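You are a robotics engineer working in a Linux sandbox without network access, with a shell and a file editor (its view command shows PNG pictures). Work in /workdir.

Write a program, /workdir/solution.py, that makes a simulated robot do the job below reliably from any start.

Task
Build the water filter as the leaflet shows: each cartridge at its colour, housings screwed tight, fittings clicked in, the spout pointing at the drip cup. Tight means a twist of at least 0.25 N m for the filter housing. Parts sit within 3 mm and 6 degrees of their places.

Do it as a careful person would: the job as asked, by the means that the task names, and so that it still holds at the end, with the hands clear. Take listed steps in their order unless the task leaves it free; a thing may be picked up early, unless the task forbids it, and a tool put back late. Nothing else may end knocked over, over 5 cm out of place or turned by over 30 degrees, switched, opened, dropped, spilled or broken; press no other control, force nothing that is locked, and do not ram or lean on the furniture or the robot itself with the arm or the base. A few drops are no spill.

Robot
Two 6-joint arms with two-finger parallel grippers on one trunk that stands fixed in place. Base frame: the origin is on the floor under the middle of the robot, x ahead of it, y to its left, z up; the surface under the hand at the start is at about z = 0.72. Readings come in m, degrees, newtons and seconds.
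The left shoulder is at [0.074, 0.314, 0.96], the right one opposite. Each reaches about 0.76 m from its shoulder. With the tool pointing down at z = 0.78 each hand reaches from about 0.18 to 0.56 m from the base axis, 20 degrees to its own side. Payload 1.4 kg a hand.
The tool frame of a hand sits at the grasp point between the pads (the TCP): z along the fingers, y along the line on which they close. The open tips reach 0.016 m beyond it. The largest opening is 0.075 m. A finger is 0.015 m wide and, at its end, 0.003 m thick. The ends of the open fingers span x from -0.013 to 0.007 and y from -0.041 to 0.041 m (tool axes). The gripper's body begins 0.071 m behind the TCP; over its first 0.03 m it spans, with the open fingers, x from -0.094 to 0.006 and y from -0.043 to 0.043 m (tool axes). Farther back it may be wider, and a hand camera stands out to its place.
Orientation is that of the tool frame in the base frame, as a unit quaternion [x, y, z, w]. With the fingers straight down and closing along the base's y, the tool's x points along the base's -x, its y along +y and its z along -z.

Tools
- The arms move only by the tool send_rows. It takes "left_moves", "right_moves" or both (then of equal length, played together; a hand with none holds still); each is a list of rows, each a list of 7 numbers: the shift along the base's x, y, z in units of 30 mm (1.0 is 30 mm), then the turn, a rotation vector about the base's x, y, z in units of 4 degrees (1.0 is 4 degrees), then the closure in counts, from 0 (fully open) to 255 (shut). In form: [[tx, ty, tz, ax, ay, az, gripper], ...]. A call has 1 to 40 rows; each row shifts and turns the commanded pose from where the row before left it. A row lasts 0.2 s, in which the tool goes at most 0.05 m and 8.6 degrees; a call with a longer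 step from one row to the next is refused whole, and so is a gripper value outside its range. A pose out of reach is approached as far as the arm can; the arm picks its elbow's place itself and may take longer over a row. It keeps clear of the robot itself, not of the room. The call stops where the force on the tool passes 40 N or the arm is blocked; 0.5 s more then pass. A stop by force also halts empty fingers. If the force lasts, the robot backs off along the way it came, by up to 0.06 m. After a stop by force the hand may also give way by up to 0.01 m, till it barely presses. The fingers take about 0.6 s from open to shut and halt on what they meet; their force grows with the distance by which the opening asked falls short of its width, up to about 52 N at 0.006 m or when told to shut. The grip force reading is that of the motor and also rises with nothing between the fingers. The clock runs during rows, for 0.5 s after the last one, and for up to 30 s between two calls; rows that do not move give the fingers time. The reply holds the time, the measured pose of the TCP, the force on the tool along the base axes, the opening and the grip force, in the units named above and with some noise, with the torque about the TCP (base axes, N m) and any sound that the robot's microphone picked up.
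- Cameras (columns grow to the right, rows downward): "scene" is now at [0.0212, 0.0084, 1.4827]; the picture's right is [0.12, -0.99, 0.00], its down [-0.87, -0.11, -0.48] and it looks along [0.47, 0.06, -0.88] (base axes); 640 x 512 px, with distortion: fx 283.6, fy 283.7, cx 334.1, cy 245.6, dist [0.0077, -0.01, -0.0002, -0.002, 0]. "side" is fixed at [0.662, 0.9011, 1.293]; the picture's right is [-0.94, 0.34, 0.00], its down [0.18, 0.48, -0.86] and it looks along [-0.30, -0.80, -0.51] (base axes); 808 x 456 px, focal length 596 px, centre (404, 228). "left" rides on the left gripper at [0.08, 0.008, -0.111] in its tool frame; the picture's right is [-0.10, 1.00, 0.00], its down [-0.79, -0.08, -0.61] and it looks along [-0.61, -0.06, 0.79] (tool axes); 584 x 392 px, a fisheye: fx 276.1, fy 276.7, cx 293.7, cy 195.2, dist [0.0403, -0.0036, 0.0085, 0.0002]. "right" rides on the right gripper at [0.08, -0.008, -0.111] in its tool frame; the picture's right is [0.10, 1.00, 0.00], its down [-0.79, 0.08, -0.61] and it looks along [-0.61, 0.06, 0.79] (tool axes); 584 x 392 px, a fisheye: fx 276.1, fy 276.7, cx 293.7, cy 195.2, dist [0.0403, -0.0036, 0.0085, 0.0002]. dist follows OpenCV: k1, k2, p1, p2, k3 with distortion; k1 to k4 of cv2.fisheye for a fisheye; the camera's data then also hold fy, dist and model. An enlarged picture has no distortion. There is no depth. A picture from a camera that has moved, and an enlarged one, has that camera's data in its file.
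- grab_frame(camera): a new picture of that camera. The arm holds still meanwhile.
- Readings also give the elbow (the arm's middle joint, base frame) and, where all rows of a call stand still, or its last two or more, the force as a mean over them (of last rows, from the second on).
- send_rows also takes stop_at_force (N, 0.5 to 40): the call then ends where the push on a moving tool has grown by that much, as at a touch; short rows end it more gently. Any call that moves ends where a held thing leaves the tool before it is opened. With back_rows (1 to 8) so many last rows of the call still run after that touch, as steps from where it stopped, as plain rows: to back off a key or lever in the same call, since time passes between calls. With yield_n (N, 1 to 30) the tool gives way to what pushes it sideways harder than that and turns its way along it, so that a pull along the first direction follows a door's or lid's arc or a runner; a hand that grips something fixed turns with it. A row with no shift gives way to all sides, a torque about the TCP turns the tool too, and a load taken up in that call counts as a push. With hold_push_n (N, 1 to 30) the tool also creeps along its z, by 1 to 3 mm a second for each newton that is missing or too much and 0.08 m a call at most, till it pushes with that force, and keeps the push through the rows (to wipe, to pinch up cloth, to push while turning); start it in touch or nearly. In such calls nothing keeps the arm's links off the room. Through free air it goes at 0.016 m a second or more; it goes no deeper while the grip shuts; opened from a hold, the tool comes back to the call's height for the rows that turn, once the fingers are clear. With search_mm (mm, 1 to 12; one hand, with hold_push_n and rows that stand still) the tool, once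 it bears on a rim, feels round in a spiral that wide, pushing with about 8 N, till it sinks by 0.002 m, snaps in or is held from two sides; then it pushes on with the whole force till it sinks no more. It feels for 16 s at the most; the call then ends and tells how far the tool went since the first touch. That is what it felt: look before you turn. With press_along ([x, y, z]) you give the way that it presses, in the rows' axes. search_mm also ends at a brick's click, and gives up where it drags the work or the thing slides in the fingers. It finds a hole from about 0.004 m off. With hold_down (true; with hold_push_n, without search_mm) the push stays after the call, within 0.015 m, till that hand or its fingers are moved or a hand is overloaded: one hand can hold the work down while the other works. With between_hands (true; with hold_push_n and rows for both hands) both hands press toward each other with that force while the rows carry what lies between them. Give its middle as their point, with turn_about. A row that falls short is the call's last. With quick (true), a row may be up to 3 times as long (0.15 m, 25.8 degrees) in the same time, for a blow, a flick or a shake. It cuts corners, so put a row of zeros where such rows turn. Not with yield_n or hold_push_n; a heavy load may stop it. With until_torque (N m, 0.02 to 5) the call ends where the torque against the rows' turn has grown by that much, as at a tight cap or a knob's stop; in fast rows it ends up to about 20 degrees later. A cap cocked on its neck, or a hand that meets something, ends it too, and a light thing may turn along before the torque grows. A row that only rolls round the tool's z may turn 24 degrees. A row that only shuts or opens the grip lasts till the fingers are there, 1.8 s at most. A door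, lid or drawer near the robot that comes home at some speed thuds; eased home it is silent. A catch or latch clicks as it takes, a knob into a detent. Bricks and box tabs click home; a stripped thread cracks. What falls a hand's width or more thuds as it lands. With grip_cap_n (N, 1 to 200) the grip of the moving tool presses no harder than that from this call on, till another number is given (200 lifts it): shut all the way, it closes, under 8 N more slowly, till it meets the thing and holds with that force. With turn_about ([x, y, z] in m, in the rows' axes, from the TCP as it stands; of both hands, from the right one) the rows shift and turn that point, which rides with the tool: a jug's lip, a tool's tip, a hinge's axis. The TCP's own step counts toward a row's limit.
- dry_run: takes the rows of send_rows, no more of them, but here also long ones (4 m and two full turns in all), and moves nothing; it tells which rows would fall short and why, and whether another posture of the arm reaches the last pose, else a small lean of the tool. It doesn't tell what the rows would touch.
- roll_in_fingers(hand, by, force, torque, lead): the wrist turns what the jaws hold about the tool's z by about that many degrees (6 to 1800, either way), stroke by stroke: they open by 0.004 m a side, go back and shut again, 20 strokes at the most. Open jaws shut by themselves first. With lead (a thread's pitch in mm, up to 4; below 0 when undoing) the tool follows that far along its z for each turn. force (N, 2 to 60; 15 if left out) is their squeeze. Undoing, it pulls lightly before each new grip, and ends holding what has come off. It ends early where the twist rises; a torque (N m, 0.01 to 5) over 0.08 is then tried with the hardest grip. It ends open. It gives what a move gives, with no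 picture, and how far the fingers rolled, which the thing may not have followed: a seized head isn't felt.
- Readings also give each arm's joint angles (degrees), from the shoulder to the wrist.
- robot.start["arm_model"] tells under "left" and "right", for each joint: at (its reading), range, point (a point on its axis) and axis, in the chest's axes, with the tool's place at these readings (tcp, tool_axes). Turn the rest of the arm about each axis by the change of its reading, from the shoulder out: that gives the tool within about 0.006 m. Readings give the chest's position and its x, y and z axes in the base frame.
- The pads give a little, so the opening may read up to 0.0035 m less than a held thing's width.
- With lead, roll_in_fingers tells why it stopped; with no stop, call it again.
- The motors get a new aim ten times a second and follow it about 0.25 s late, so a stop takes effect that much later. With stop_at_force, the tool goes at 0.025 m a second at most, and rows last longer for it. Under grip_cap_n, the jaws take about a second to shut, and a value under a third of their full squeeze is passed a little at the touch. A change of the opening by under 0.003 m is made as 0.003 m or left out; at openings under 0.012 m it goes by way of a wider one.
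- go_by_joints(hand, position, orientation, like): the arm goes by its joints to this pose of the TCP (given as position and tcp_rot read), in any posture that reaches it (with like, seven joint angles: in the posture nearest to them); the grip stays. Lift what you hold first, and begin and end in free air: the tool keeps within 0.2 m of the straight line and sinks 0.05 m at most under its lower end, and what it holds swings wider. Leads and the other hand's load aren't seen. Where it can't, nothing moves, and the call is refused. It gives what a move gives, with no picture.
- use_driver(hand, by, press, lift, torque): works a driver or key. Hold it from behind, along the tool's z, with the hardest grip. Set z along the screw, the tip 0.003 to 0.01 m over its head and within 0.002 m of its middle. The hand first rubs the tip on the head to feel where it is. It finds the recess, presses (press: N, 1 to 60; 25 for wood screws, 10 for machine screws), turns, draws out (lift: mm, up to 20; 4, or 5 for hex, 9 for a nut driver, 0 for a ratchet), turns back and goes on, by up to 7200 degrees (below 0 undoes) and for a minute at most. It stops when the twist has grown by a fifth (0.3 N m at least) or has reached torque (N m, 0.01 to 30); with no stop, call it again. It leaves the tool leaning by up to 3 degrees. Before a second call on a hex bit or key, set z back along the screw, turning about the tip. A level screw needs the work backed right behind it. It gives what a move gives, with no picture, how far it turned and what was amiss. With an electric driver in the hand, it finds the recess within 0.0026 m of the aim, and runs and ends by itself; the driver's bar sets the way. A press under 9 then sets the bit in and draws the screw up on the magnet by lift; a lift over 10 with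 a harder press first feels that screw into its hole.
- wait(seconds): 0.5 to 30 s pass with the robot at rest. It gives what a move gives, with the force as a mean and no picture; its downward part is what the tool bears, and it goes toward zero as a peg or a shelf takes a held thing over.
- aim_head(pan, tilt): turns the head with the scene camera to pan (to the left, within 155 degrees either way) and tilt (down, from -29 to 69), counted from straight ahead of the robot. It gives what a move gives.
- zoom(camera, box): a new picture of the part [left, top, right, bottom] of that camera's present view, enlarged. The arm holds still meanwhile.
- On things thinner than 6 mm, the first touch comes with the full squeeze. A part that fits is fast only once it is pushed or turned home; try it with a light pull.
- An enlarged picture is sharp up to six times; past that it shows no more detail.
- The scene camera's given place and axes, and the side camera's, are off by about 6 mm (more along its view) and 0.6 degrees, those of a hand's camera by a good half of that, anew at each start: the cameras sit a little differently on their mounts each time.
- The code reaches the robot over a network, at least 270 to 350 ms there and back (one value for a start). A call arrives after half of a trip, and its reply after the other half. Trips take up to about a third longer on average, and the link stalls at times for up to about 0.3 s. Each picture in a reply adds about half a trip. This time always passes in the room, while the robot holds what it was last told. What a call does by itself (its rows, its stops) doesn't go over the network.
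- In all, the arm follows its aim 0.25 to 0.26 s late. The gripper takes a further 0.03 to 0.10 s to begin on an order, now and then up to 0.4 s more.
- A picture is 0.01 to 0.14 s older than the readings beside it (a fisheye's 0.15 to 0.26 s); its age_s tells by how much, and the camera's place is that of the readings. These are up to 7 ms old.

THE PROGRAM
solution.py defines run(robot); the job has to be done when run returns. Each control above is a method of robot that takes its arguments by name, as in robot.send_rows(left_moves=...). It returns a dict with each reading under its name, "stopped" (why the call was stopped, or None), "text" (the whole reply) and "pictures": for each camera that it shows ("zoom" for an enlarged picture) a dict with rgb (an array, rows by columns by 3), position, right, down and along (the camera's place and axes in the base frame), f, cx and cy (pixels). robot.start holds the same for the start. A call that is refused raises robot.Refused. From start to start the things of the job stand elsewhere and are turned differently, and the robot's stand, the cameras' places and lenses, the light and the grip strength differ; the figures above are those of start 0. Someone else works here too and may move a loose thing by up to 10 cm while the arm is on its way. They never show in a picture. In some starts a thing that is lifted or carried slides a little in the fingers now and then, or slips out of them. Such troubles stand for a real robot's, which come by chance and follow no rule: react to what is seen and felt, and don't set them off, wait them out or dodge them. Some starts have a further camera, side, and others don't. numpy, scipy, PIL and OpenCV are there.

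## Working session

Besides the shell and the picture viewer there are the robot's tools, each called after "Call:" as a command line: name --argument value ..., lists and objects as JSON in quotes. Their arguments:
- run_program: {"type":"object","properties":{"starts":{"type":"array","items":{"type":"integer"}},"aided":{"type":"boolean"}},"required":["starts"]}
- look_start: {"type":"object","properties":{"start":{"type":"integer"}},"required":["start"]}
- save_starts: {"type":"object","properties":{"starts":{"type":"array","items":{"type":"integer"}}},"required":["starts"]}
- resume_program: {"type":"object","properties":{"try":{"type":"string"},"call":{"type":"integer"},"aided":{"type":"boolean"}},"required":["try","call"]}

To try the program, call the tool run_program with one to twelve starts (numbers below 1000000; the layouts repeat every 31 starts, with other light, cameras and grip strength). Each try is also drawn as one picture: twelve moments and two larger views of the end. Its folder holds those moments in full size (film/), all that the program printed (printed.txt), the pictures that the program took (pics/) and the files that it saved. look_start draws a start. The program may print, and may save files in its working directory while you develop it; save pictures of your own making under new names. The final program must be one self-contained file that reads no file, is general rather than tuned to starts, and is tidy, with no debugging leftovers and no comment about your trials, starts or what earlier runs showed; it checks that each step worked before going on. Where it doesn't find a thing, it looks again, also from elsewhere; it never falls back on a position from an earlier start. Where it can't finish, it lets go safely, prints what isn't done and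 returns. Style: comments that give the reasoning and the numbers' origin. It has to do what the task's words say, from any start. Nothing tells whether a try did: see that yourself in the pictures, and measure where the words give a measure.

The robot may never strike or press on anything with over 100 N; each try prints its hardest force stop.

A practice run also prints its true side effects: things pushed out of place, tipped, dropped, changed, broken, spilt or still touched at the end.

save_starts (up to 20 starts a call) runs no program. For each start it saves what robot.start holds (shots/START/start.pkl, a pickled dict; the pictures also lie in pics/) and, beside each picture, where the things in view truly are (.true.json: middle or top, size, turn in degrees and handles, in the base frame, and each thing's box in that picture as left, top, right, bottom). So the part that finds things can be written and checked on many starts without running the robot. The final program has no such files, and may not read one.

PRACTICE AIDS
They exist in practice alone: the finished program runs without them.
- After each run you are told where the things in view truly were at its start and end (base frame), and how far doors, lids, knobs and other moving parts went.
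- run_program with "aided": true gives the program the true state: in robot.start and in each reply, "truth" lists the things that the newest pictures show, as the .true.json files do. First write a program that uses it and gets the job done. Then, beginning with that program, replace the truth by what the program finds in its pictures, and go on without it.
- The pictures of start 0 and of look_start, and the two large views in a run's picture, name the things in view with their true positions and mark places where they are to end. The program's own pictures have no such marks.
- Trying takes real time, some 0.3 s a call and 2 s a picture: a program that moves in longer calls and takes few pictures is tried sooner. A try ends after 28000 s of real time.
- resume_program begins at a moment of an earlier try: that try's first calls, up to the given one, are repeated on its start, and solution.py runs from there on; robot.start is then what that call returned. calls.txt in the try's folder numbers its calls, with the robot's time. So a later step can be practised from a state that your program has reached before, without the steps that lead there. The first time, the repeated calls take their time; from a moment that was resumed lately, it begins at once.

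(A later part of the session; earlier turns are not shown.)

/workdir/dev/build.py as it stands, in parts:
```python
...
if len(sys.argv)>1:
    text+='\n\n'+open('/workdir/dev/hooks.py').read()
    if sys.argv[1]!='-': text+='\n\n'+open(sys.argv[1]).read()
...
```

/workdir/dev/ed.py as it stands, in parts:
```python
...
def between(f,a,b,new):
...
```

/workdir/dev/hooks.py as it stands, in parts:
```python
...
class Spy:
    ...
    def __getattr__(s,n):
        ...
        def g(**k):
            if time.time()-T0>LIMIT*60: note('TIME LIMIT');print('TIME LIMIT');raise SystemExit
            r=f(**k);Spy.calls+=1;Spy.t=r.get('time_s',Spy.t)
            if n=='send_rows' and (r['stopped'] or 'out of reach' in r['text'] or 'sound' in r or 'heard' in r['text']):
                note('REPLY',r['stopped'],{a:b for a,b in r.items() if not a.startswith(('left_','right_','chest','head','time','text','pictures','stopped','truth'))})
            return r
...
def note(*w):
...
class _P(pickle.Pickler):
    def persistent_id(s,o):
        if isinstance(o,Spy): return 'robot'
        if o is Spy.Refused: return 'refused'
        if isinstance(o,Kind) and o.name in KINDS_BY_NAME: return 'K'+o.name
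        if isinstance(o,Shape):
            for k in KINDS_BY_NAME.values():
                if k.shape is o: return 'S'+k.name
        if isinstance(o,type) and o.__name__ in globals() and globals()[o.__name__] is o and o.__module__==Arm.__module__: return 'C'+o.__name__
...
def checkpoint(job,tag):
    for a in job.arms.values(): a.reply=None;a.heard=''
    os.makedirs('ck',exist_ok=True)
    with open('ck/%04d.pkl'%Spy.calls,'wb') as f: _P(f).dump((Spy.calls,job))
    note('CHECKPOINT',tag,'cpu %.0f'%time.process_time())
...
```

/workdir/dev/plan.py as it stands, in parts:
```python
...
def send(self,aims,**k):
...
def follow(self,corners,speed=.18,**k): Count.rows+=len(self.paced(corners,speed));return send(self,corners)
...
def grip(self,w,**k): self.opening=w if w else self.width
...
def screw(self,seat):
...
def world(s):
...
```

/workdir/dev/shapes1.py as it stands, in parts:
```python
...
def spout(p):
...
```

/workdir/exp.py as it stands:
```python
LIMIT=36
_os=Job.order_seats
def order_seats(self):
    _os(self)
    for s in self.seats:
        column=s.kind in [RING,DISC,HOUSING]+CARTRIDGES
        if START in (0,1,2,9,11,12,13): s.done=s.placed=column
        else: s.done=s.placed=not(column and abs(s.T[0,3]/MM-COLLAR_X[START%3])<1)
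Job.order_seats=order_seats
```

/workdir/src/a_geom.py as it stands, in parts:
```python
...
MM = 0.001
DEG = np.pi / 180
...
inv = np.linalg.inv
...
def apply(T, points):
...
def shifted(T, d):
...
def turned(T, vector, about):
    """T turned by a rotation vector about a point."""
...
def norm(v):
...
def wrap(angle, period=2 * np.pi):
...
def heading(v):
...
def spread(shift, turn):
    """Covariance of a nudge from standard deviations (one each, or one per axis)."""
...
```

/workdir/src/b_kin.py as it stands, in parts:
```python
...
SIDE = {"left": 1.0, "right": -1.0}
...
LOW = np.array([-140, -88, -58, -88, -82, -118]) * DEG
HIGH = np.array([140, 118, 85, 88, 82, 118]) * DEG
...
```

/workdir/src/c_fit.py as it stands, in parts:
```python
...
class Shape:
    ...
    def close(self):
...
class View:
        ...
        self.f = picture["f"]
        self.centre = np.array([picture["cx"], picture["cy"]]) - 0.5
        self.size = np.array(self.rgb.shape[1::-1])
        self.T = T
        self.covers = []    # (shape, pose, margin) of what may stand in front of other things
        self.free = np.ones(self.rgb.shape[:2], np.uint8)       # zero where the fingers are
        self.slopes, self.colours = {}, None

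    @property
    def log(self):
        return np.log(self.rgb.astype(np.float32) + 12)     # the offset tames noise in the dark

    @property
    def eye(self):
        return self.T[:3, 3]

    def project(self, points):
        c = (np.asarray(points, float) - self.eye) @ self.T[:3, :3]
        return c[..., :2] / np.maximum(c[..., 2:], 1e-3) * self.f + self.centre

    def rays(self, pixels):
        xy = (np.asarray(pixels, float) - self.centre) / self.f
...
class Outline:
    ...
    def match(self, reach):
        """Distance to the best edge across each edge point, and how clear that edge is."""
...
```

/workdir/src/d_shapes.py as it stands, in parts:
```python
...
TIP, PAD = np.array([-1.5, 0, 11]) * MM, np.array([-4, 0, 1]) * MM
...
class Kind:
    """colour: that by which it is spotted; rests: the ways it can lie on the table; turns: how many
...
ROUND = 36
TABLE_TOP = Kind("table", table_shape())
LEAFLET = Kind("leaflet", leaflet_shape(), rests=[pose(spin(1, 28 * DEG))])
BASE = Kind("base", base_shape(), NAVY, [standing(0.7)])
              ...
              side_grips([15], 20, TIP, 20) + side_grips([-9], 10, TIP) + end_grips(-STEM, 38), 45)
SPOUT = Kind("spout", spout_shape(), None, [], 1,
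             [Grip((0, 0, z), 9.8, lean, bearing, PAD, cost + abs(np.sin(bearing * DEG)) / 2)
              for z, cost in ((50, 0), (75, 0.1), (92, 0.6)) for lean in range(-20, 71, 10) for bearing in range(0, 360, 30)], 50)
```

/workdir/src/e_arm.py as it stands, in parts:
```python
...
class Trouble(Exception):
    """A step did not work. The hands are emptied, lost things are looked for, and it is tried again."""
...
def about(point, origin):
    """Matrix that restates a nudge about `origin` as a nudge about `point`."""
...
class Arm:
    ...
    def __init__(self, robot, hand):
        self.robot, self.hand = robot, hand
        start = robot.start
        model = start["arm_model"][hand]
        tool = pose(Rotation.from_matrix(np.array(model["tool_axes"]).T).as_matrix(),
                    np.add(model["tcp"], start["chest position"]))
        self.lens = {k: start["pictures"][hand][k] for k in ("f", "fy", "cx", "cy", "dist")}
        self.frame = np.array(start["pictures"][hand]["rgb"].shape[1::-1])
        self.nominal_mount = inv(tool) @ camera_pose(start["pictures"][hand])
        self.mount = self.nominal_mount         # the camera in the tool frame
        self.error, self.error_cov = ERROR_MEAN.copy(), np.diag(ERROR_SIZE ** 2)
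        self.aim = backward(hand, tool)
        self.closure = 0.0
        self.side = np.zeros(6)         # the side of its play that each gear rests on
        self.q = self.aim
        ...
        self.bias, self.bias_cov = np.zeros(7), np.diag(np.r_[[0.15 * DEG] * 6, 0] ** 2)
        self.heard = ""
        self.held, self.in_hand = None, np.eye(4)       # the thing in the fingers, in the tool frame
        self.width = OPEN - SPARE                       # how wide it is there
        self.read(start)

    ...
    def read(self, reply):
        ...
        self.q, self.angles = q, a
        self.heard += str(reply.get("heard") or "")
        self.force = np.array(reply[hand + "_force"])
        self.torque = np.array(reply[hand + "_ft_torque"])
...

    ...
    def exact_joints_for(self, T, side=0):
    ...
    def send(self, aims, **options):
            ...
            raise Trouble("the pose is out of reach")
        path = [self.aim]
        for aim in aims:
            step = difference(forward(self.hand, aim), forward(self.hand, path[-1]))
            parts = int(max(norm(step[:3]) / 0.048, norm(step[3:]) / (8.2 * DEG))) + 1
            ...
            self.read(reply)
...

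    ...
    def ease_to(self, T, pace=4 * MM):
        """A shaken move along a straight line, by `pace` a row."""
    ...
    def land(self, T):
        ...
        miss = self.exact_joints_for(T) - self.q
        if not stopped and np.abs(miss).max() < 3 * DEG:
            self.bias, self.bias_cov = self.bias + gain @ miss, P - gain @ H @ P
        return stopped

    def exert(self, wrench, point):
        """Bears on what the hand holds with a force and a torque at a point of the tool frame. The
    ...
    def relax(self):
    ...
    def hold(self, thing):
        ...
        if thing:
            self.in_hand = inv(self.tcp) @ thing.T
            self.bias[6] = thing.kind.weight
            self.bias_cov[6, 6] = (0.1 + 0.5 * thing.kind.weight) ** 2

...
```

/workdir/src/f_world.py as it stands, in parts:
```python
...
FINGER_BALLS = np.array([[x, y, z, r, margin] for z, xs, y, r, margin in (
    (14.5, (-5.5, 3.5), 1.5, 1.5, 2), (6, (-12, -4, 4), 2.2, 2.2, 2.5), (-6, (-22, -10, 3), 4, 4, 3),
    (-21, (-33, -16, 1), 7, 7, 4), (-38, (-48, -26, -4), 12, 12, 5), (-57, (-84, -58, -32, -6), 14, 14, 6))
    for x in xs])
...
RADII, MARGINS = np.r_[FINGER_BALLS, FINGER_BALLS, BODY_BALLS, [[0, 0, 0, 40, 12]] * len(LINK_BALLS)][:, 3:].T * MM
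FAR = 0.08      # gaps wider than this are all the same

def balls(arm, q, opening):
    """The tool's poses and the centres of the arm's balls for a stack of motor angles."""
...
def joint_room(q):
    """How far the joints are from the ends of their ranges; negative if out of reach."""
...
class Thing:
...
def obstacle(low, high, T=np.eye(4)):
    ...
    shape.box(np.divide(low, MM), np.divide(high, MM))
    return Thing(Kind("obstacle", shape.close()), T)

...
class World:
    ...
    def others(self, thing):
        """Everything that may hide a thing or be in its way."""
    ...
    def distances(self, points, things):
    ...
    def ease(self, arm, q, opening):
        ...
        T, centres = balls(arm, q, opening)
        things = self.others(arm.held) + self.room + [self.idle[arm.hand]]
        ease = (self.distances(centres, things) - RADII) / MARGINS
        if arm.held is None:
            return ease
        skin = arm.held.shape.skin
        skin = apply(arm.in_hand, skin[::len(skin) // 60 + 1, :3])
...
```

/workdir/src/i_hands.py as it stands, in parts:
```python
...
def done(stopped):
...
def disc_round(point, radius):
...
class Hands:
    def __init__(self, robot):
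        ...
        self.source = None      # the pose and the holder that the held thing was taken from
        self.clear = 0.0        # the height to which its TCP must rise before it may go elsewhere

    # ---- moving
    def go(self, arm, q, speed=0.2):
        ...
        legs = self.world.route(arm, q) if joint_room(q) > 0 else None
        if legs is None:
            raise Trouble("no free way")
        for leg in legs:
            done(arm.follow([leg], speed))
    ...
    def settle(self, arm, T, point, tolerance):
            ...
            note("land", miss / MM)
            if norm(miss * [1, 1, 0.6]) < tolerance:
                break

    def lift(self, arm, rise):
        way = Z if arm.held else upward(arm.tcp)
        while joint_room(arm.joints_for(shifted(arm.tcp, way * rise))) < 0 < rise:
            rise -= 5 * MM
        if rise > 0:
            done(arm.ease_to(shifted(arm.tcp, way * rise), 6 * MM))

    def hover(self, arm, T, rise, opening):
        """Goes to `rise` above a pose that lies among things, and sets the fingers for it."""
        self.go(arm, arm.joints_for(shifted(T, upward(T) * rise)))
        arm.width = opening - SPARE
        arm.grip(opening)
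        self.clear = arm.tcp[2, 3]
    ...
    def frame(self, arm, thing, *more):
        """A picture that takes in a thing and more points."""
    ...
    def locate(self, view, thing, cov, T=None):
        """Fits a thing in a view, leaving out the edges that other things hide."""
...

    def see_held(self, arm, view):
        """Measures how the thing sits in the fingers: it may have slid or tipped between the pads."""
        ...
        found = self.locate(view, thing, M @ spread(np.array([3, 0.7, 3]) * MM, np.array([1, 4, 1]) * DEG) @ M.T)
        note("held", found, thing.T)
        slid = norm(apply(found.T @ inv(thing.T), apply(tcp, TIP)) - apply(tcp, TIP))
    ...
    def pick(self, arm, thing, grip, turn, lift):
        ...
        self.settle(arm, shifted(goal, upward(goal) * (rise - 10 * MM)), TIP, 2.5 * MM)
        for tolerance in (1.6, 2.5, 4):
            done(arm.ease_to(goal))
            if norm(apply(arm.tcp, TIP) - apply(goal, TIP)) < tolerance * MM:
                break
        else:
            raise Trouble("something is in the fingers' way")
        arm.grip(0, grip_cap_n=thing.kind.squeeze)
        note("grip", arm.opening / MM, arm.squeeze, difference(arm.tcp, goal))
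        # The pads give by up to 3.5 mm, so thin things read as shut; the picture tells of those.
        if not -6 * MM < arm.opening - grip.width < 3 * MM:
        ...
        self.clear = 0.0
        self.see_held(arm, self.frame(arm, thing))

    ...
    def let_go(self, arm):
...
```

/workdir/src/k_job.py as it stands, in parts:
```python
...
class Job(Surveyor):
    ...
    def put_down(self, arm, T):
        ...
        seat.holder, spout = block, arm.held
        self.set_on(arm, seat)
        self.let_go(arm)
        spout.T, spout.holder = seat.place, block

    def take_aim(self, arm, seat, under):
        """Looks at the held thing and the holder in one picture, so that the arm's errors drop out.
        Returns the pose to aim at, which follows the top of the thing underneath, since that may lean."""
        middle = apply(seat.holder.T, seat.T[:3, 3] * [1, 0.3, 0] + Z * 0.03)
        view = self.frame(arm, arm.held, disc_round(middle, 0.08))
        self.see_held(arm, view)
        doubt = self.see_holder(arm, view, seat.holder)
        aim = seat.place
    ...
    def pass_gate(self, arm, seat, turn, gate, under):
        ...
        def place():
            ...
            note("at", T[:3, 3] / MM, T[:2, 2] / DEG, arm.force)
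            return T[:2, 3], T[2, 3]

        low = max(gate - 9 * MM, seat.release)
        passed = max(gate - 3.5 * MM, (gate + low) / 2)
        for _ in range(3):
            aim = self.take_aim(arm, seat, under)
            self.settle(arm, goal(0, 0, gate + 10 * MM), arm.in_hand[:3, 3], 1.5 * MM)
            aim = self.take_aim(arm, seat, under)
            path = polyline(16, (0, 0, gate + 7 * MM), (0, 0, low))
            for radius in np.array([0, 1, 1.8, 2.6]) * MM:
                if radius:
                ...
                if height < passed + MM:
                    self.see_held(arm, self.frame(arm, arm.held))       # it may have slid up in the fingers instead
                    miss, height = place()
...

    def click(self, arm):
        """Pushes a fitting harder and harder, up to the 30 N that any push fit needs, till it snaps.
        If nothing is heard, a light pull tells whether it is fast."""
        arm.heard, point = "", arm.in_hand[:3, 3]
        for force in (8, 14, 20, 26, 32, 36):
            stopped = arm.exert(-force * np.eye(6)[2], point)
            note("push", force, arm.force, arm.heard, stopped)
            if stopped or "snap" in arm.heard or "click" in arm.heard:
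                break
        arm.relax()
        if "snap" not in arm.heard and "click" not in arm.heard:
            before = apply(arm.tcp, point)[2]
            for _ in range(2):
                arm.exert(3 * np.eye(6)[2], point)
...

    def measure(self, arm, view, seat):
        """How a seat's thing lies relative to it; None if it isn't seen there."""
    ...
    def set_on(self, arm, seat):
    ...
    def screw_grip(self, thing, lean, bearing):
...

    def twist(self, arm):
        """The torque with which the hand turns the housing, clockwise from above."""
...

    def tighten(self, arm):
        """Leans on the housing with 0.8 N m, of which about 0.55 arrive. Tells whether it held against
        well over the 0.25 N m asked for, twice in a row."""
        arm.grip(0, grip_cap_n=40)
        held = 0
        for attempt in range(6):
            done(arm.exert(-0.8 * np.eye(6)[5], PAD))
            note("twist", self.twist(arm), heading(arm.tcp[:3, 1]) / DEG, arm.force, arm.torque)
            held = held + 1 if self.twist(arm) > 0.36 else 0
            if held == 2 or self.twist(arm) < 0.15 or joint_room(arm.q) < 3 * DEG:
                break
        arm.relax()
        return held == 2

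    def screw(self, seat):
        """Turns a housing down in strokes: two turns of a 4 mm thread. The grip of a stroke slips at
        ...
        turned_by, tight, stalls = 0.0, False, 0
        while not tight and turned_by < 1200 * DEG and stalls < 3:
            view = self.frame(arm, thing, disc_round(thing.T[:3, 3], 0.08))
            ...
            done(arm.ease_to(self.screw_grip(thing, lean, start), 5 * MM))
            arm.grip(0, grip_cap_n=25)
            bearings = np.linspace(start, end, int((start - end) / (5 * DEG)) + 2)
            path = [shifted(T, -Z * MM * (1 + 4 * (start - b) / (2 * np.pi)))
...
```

```bash
cd /workdir && python3 - <<'E'
import glob,re,numpy as np
for f in sorted(glob.glob('/workdir/runs/034_start*/notes.txt')+glob.glob('/workdir/runs/033_start*/notes.txt')):
    if 'start11' in f: continue
    o=[]
    for l in open(f):
        m=re.match(r'#(\d+) \S+ land \[(.*)\]',l)
        if m and np.linalg.norm(np.array(m[2].split(),float))>7: o.append((int(m[1]),np.array(m[2].split(),float).round().astype(int).tolist()))
    if o: print(f[14:26],o[:8])
E
./n 034_start3 76 152 'land|REPLY' | grep -B3 -A1 TROUBLE | cut -c1-120; ./n 034_start0 128 138 'land|REPLY';  for x in "2 120 129" "12 126 135" "12 156 161" "16 92 102" "1 170 175"; do set -- $x; echo "-- $1"; ./n 034_start$1 $2 $3 'land|REPLY|base'; done
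```

```text
033_start0/n [(2316, [-5, 1, -5]), (3370, [-3, 5, -4]), (3488, [5, -5, -2]), (3572, [6, -5, 7]), (3573, [6, -4, 5]), (3574, [8, -4, 7]), (3575, [6, -4, 5]), (3583, [7, -5, 7])]
033_start13/ [(2022, [-3, 5, -4]), (2241, [-37, -33, -27]), (2242, [-36, -33, -27]), (2243, [-36, -33, -27]), (2244, [-36, -33, -27]), (2269, [-36, 15, -22]), (2270, [-36, 15, -22]), (2271, [-36, 15, -22])]
034_start3/n [(135, [2, 4, 6])]
#79 loose 0.99 n 98 [0.5 -1.6 0.1 0.5 0.5 0] 1.0
#82 grip 0.0 26.4 [-2.4 0.5 2.2 0.1 0.7 -0.1]
#84 held 1.00 n 93 [0.9 1.4 -40.4 0.7 0.6 0.2]
#84 TROUBLE advance it is not seen in the fingers
#85 held 1.00 n 95 [0.9 1.5 -40.3 0.8 0.6 0.2]
--
#93 loose 1.00 n 110 [1.1 -1.2 -0.1 -0.2 -0.2 0] 1.0
#96 grip 2.4 52.1 [-0.1 -0.2 0.5 0 0 -0.2]
#98 held 0.97 n 98 [0.7 2.4 -0.9 0 -0.8 -0.1]
#100 TROUBLE advance stopped in row 8 (left hand): the held thing left the tool
#105 PLAN seal ring 0.63 left 12 0 True [0.45 0.17 0.77]
--
#143 CHECKPOINT install spacer disc -88 cpu 97
#143 PLAN spacer disc 0.78 right 6 28 True [0.45 0.17 0.86]
#146 loose 0.84 n 82 [-0.3 -0.1 -0.5 0.1 0.2 0] 0.88
#150 TROUBLE advance something is in the fingers' way
#151 PLAN spacer disc 1.01 right 6 27 True [0.45 0.17 0.86]
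#128 loose 0.89 n 88 [-1.3 -0.8 1.7 0 0.2 -2.7] 0.85
#134 grip 8.6 37.7 [0.1 0.1 0.6 0 0.1 0.1]
#136 held 0.88 n 17 [1.5 -0.3 -1.2 -0.2 -1.6 1.4]
#136 TROUBLE advance no free way
#137 held 0.88 n 16 [0.4 -0.2 -0.1 0 -0.1 0.5]
-- 2
#120 held 0.94 n 146 [-0.5 -4.3 0.3 -10.7 1.1 -0.1]
#120 at [4.9 -2.5 8.7] [-11.4 -0.5] [-3.5 3.1 1.2]
#124 seated drip grid 0.91 171 [5.5 1.6 8.9] [-13.1 1.1] -1.1
#126 seated drip grid 0.97 209 [5.6 1.8 7.9] [-13.5 0.4] -0.82
#128 seated drip grid 0.92 173 [-3.6 1.5 5.7] [-13.1 0.3] -0.8
#128 TROUBLE advance it does not sit as it should
#128 PLAN drip grid 0.95 left 4 0 True [0.41 0.06 0.74]
-- 12
#126 held 0.73 n 85 [0.5 1.7 1 0.5 -1 0]
#126 at [1.8 0 8.8] [-0.3 0.9] [-1.6 0.1 -0.7]
#130 seated drip grid 0.93 85 [-1.7 0 -1.7] [15.8 0.1] -0.26
#132 seated drip grid 0.95 225 [6.1 -2.8 7.4] [-13.2 0.6] -0.09
#134 seated drip grid 0.89 227 [6 -1.6 9.1] [-13.2 -0.2] 0.16
#134 TROUBLE advance it does not sit as it should
#134 PLAN drip grid 0.91 right 6 1 True [ 0.55 -0.05  0.74]
-- 12
#156 loose 0.87 n 89 [-2.6 1 0.5 0 0 1.7] 1.0
#160 grip 0.0 34.6 [0 0.1 0.4 0.2 -0.1 -0.1]
#160 TROUBLE advance the fingers did not close on it
-- 16
#93 held 1.00 n 88 [0.2 -0.2 -0.4 -0.7 0.1 0]
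#97 held 1.00 n 87 [0.4 -0.5 -0.5 -1.1 -0.8 0.1]
#98 at [2.9 1.4 19.1]
#101 seated seal ring 0.95 99 [-0.5 -0.3 7.6] [13.9 -6.6] 0.85
#101 TROUBLE advance it does not sit as it should
-- 1
#170 seated inlet nipple 0.95 73 [2.8 -1.4 0.7] [-3.6 1.7] 0.05
#170 CHECKPOINT install knob 112 cpu 106
#170 stops knob 192 4.7 26 193
#170 PLAN knob 0.49 right 2 18 False [ 0.26 -0.12  0.73]
#174 loose 0.00 n 98 [-2.2 0.8 0.4 -0.2 0.1 0.9] 0.0
#174 TROUBLE advance it is not where it was
```

```bash
cd /workdir && ./e <<'E'
# --- arm
sub('e', """        path = [self.aim]
        for aim in aims:
""", """        path = [self.aim]
        for aim in np.clip(aims, LOW - DEG, HIGH + DEG):
""")
sub('e', """        if not stopped and np.abs(miss).max() < 3 * DEG:
            self.bias, self.bias_cov = self.bias + gain @ miss, P - gain @ H @ P
""", """        bias = self.bias + gain @ miss
        if not stopped and np.abs(miss).max() < 2 * DEG and np.abs(bias[:6]).max() < 0.9 * DEG:  # more is a touch
            self.bias, self.bias_cov = bias, P - gain @ H @ P
""")
# --- world
sub('f', """FAR = 0.08 """, """# Things that stand about loose are known from afar only, so the body keeps further off them.
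BERTHS = np.where(np.arange(len(RADII)) < 2 * len(FINGER_BALLS), 0, 6 * MM)
FAR = 0.08 """)
sub('f', """        things = self.others(arm.held) + self.room + [self.idle[arm.hand]]
        ease = (self.distances(centres, things) - RADII) / MARGINS
""", """        things = self.others(arm.held) + self.room + [self.idle[arm.hand]]
        gaps = np.minimum(self.distances(centres, [t for t in things if t.loose]) - BERTHS,
                          self.distances(centres, [t for t in things if not t.loose]))
        ease = (gaps - RADII) / MARGINS
""")
sub('f', """    @property
    def centre(self):""", """    @property
    def loose(self):
        return self.holder.loose if self.holder else self.kind not in (BASE, OBSTACLE)

    @property
    def centre(self):""")
sub('f', """    return Thing(Kind("obstacle", shape.close()), T)""", """    thing = Thing(OBSTACLE, T)
    thing.shape = shape.close()
    return thing""")
sub('d', """TABLE_TOP = Kind(""", """OBSTACLE = Kind("obstacle", None)
TABLE_TOP = Kind(""")
sub('d', """              for z, cost in ((50, 0), (75, 0.1), (92, 0.6)) for lean in range(-20, 71, 10) for bearing in range(0, 360, 30)], 50)""",
"""              for z, cost in ((50, 0), (75, 0.1), (92, 0.6)) for lean in range(-20, 71, 10)
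              for bearing in range(-120, 121, 30)], 50)""")
sub('d', """SPOUT = Kind(""", """# Taken from the side of its outlet, the spout would hide its own stem from the camera.
SPOUT = Kind(""")
# --- hands
sub('i', """            if norm(miss * [1, 1, 0.6]) < tolerance:
                break
""", """            if norm(miss * [1, 1, 0.6]) < tolerance:
                break
            if norm(miss) > 12 * MM:
                self.bump(arm)

    def bump(self, arm):
        \"\"\"The arm is held up by something, so the loose things next to it may have been pushed.\"\"\"
        centres = balls(arm, arm.q[None], arm.opening)[1][0]
        for thing in self.world.others(arm.held):
            if thing.kind.grips and thing.loose and (self.world.distances(centres, [thing]) - RADII).min() < 12 * MM:
                thing.lost = True
                if thing.holder:
                    thing.holder.lost = True
        raise Trouble("something is in the way")
""")
between('i', "    def see_held(self, arm, view):", "        note(\"held\"", '''    def see_held(self, arm, fresh=False):
        """Measures how the thing sits in the fingers. Unless it is freshly taken, it is believed to have
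        slid or tipped between the pads only where that suits the picture clearly better."""
        thing, view = arm.held, self.frame(arm, arm.held)
        tcp = view.T @ inv(arm.mount)
        M = about(thing.T[:3, 3], apply(tcp, TIP)) @ np.kron(np.eye(2), tcp[:3, :3])
        cov = M @ spread(np.array([3, 0.7, 3]) * MM, np.array([1, 4, 1]) * DEG) @ M.T
        found = self.locate(view, thing, cov)
        if not fresh:
            steady = self.locate(view, thing, cov / 25)
            found = steady if steady.support > found.support - 0.06 else found
''')
sub('i', """        self.clear = 0.0
        self.see_held(arm, self.frame(arm, thing))""", """        self.clear = 0.0
        self.see_held(arm, fresh=True)""")
sub('i', "self.see_held(arm, self.frame(arm, thing))", "self.see_held(arm)")
between('i', "        for tolerance in (1.6, 2.5, 4):", "        arm.grip(0, grip_cap_n=thing.kind.squeeze)", '''        for tolerance in (1.6, 2.5, 4):
            done(arm.ease_to(goal))
            miss = norm(apply(arm.tcp, TIP) - apply(goal, TIP))
            note("down", (apply(arm.tcp, TIP) - apply(goal, TIP)) / MM)
            if not tolerance * MM < miss < 9 * MM:
                break
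        if miss > 4 * MM:
            self.bump(arm)
''')
sub('i', """        if legs is None:
""", """        if legs is None:
            note("noway", joint_room(q) / DEG, self.world.ease(arm, np.array([arm.q, q]), arm.opening).min(1), q / DEG, arm.q / DEG)
""")
# --- job
sub('k', """        self.set_on(arm, seat)
        self.let_go(arm)
        spout.T""", """        self.set_on(arm, seat)
        if (arm.tcp @ arm.in_hand - seat.place)[2, 3] > 5 * MM:
            raise Trouble("it does not go into its block")
        self.let_go(arm)
        spout.T""")
sub('k', """        view = self.frame(arm, arm.held, disc_round(middle, 0.08))
        self.see_held(arm, view)
""", """        self.see_held(arm)
        view = self.frame(arm, arm.held, disc_round(middle, 0.08))
""")
sub('k', "Looks at the held thing and the holder in one picture,", "Looks at the held thing and the holder from one posture,")
sub('k', "self.see_held(arm, self.frame(arm, arm.held))       #", "self.see_held(arm)      #")
sub('k', "self.see_held(arm, self.frame(arm, arm.held))", "self.see_held(arm)")
sub('k', "return T[:2, 3], T[2, 3]\n", "return T[:2, 3], T[2, 3] if T[2, 2] > np.cos(7 * DEG) else gate      # tilted, it hangs on the rim\n")
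sub('k', """        for _ in range(3):
            aim = self.take_aim(arm, seat, under)
            self.settle""", """        for attempt in range(3):
            aim = self.take_aim(arm, seat, under)
            self.settle""")
sub('k', "for radius in np.array([0, 1, 1.8, 2.6]) * MM:", "for radius in np.array([0, 1, 1.8, 2.6] + [3.6, 4.6] * (attempt > 0 and not under)) * MM:")
between('k', "    def click(self, arm):", "    def measure(", '''    def click(self, arm):
        """Pushes a fitting harder and harder, up to the 30 N that any push fit needs, till it is heard to
        snap. The soft arm trails such a push so far that it may be reported blocked, which does no harm."""
        for force in (8, 14, 20, 25, 30, 34, 37):
            stopped = arm.exert(-force * np.eye(6)[2], arm.in_hand[:3, 3])
            note("push", force, arm.force, arm.heard, stopped)
            if arm.clicked or stopped and "blocked" not in stopped:
                break
        arm.relax()
        if not arm.clicked:
            raise Trouble("it does not click in")

''')
sub('e', """        self.heard = ""
""", """        self.clicked = False        # whether a catch has been heard since the last thing was taken
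""")
sub('e', """        self.heard += str(reply.get("heard") or "")
""", """        self.clicked |= any(sound in str(reply.get("heard")) for sound in ("snap", "click"))
""")
sub('e', """            self.in_hand = inv(self.tcp) @ thing.T
""", """            self.in_hand, self.clicked = inv(self.tcp) @ thing.T, False
""")
sub('k', 'arm.force, arm.heard, stopped', 'arm.force, arm.clicked, stopped')
between('k', "    def twist(self, arm):", "    def screw(self, seat):", '''    def tighten(self, arm):
        """Whether a housing holds against well over the 0.25 N m asked for. The aim creeps on round its
        axis by 0.6 degrees a row, so that the arm's lag adds no more than 0.2 N m to the stop's torque."""
        arm.grip(0, grip_cap_n=40)
        tcp = arm.tcp
        joints = np.array([arm.exact_joints_for(turned(tcp, -Z * k * 0.6 * DEG, apply(tcp, PAD))) for k in range(24)])
        stopped = arm.send(arm.aim + joints[1:] - joints[0], until_torque=0.36)
        note("tighten", str(stopped)[:17], wrap(heading(tcp[:3, 1]) - heading(arm.tcp[:3, 1])) / DEG)
        arm.relax()
        return "torque" in str(stopped)

''')
between('k', "            arm.grip(0, grip_cap_n=25)\n", "            gone = ", '''            arm.grip(0, grip_cap_n=25 if turned_by < 850 * DEG else 40)
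            bearings = np.linspace(start, end, int((start - end) / (5 * DEG)) + 2)
            path = [shifted(T, -Z * MM * (1 + 4 * (start - b) / (2 * np.pi)))
                    for b, T in zip(bearings, self.screw_grip(thing, lean, bearings))]
            before = heading(arm.tcp[:3, 1])
            stopped = arm.follow([arm.exact_joints_for(T) for T in path[1:]], 0.15, until_torque=0.3)
            note("stroke", wrap(before - heading(arm.tcp[:3, 1])) / DEG, arm.torque[2], str(stopped)[:17])
            if stopped:
                tight, stalls = self.tighten(arm), stalls + 1
            else:
                arm.relax()
''')
sub('k', "turned_by < 1200 * DEG and stalls < 3", "turned_by < 1300 * DEG and stalls < 4")
sub('dev/hooks.py', "note('REPLY',r['stopped'],{", "note('REPLY',r['stopped'],[r[h+'_ft_torque'] for h in SIDE if h+'_moves' in k],{")
sub('dev/hooks.py', "a.reply=None;a.heard=''", "a.reply=None")
sub('dev/hooks.py', "        if isinstance(o,Shape):\n", "        if isinstance(o,Shape):\n")
E
grep -n "heard\|twist" src/*.py; grep -n "def turned" -A4 src/a_geom.py; cat dev/plan.py
```

```text
src/e_arm.py:61:        self.clicked = False        # whether a catch has been heard since the last thing was taken
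src/e_arm.py:79:        self.clicked |= any(sound in str(reply.get("heard")) for sound in ("snap", "click"))
src/k_job.py:139:        """Pushes a fitting harder and harder, up to the 30 N that any push fit needs, till it is heard to
38:def turned(T, vector, about):
39-    """T turned by a rotation vector about a point."""
40-    R = rot(vector)
41-    return pose(R @ T[:3, :3], about + R @ (T[:3, 3] - about))
42-
"plan.py [-v] S... : runs the job's planning and routing with a perfect robot on a detected world"
import sys;sys.path[:0]=['/workdir/dev']
from off import *
import off,time
class Fake:
    Refused=KeyError
    def __init__(s,n): s.start=pickle.load(open(f'/workdir/shots/{n}/start.pkl','rb'))
def send(self,aims,**k):
    if not np.all(np.isfinite(aims)): raise Trouble('the pose is out of reach')
    self.aim=self.q=np.array(aims[-1]);Count.rows+=len(aims);Count.calls+=1
    if self.held: self.held.T=self.tcp@self.in_hand
class Count: rows=calls=0
def follow(self,corners,speed=.18,**k): Count.rows+=len(self.paced(corners,speed));return send(self,corners)
def shake(self,path,**k): self.side=np.zeros(6);Count.rows+=6;return send(self,[self.exact_joints_for(T) for T in path])
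def grip(self,w,**k): self.opening=w if w else self.width
Arm.send=send;Arm.follow=follow;Arm.shake=shake;Arm.grip=grip;Arm.exert=lambda *a:None;Arm.relax=lambda *a:None
Arm.land=lambda s,T:s.ease_to(T)
Hands.frame=lambda *a:None;Hands.see_held=Hands.see_holder=lambda *a:None;Hands.see_loose=lambda *a:np.zeros(3)
Job.take_aim=lambda s,arm,seat,under:seat.place
Job.click=lambda *a:True
def sits(s,arm,seat,proud): seat.thing.T=seat.place@pose(None,Z*.008*(proud>.01));return True
Job.sits=sits
def screw(self,seat):
    arm,lean,start,end=self.stroke(seat.thing);self.go(arm,arm.joints_for(shifted(self.screw_grip(seat.thing,lean,start),Z*45*MM)));seat.done=True;sits(self,arm,seat,0)
Job.screw=screw;Job.persist=off._persist
off.checkpoint=lambda *a:None
def world(s):
    job=Job(Fake(s));d=restore(None,f'../../tmp/det{s}.pkl');job.world=job.planner.world=d.world;job.base=d.base
    for a in job.arms.values(): a.q=a.aim=waiting_posture(a)
    for t in job.world.things:
        if t.kind not in (SPOUT,BASE): job.world.move(t,rested(t.kind,t.T))
    job.wake=job.learn_arms=job.take_stock=lambda:None
    return job
if __name__=='__main__':
    v='-v' in sys.argv
    for s in [a for a in sys.argv[1:] if a!='-v']:
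        out=[]
        def nt(*a):
            if a[0]=='PLAN': out.append('%s:%.1f%s%d%s'%(a[1].split()[-1][:4],a[2],a[3][0],a[4],'' if a[6] else '>'))
            if a[0]=='STROKE': out.append('S%.1f%s%d/%d'%(a[1],a[2][0],a[3][0],a[3][1]-a[3][2]))
            if a[0]=='TROUBLE': out.append('!'+str(a[2])[:22]+'!') if out[-1][0]!='!' else 0
            if v and a[0] in('PLAN','STROKE','TROUBLE','stops'): print('%.0f'%(time.time()-t0),*a)
        off.note=nt;job=world(int(s));t0=time.time();Count.rows=Count.calls=0
        try: job.build()
        except Trouble as e: out.append('STOPPED')
        print(s,'cpu %.0f rows %d'%(time.time()-t0,Count.rows),*out,flush=True)
```

```bash
cd /workdir && wc -l src/* dev/* && cat dev/build.py && cat exp.py && ls runs | tail -20
```

```text
     89 src/a_geom.py
     96 src/b_kin.py
    360 src/c_fit.py
    300 src/d_shapes.py
    335 src/e_arm.py
    192 src/f_world.py
    183 src/g_find.py
     95 src/h_plan.py
    262 src/i_hands.py
    161 src/j_survey.py
    394 src/k_job.py
      0 dev/__pycache__
     40 dev/aid.py
     18 dev/build.py
     40 dev/det.py
     11 dev/ed.py
     17 dev/errm.py
     37 dev/errm2.py
     40 dev/fitbase.py
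      5 dev/fits.py
    122 dev/hooks.py
    101 dev/k.py
     18 dev/lay.py
      8 dev/mv.py
     13 dev/near.py
     25 dev/off.py
     46 dev/plan.py
     11 dev/plot.py
     77 dev/shapes1.py
     21 dev/sheet.py
     21 dev/top.py
     76 dev/util.py
     33 dev/why.py
     43 dev/x1.py
     11 dev/x10.py
     17 dev/x11.py
     13 dev/x12.py
     61 dev/x2.py
     10 dev/x3.py
      6 dev/x4.py
     18 dev/x5.py
     25 dev/x6.py
     33 dev/x7.py
      7 dev/x8.py
     20 dev/x9.py
   3511 totalwc: dev/__pycache__: Is a directory
```

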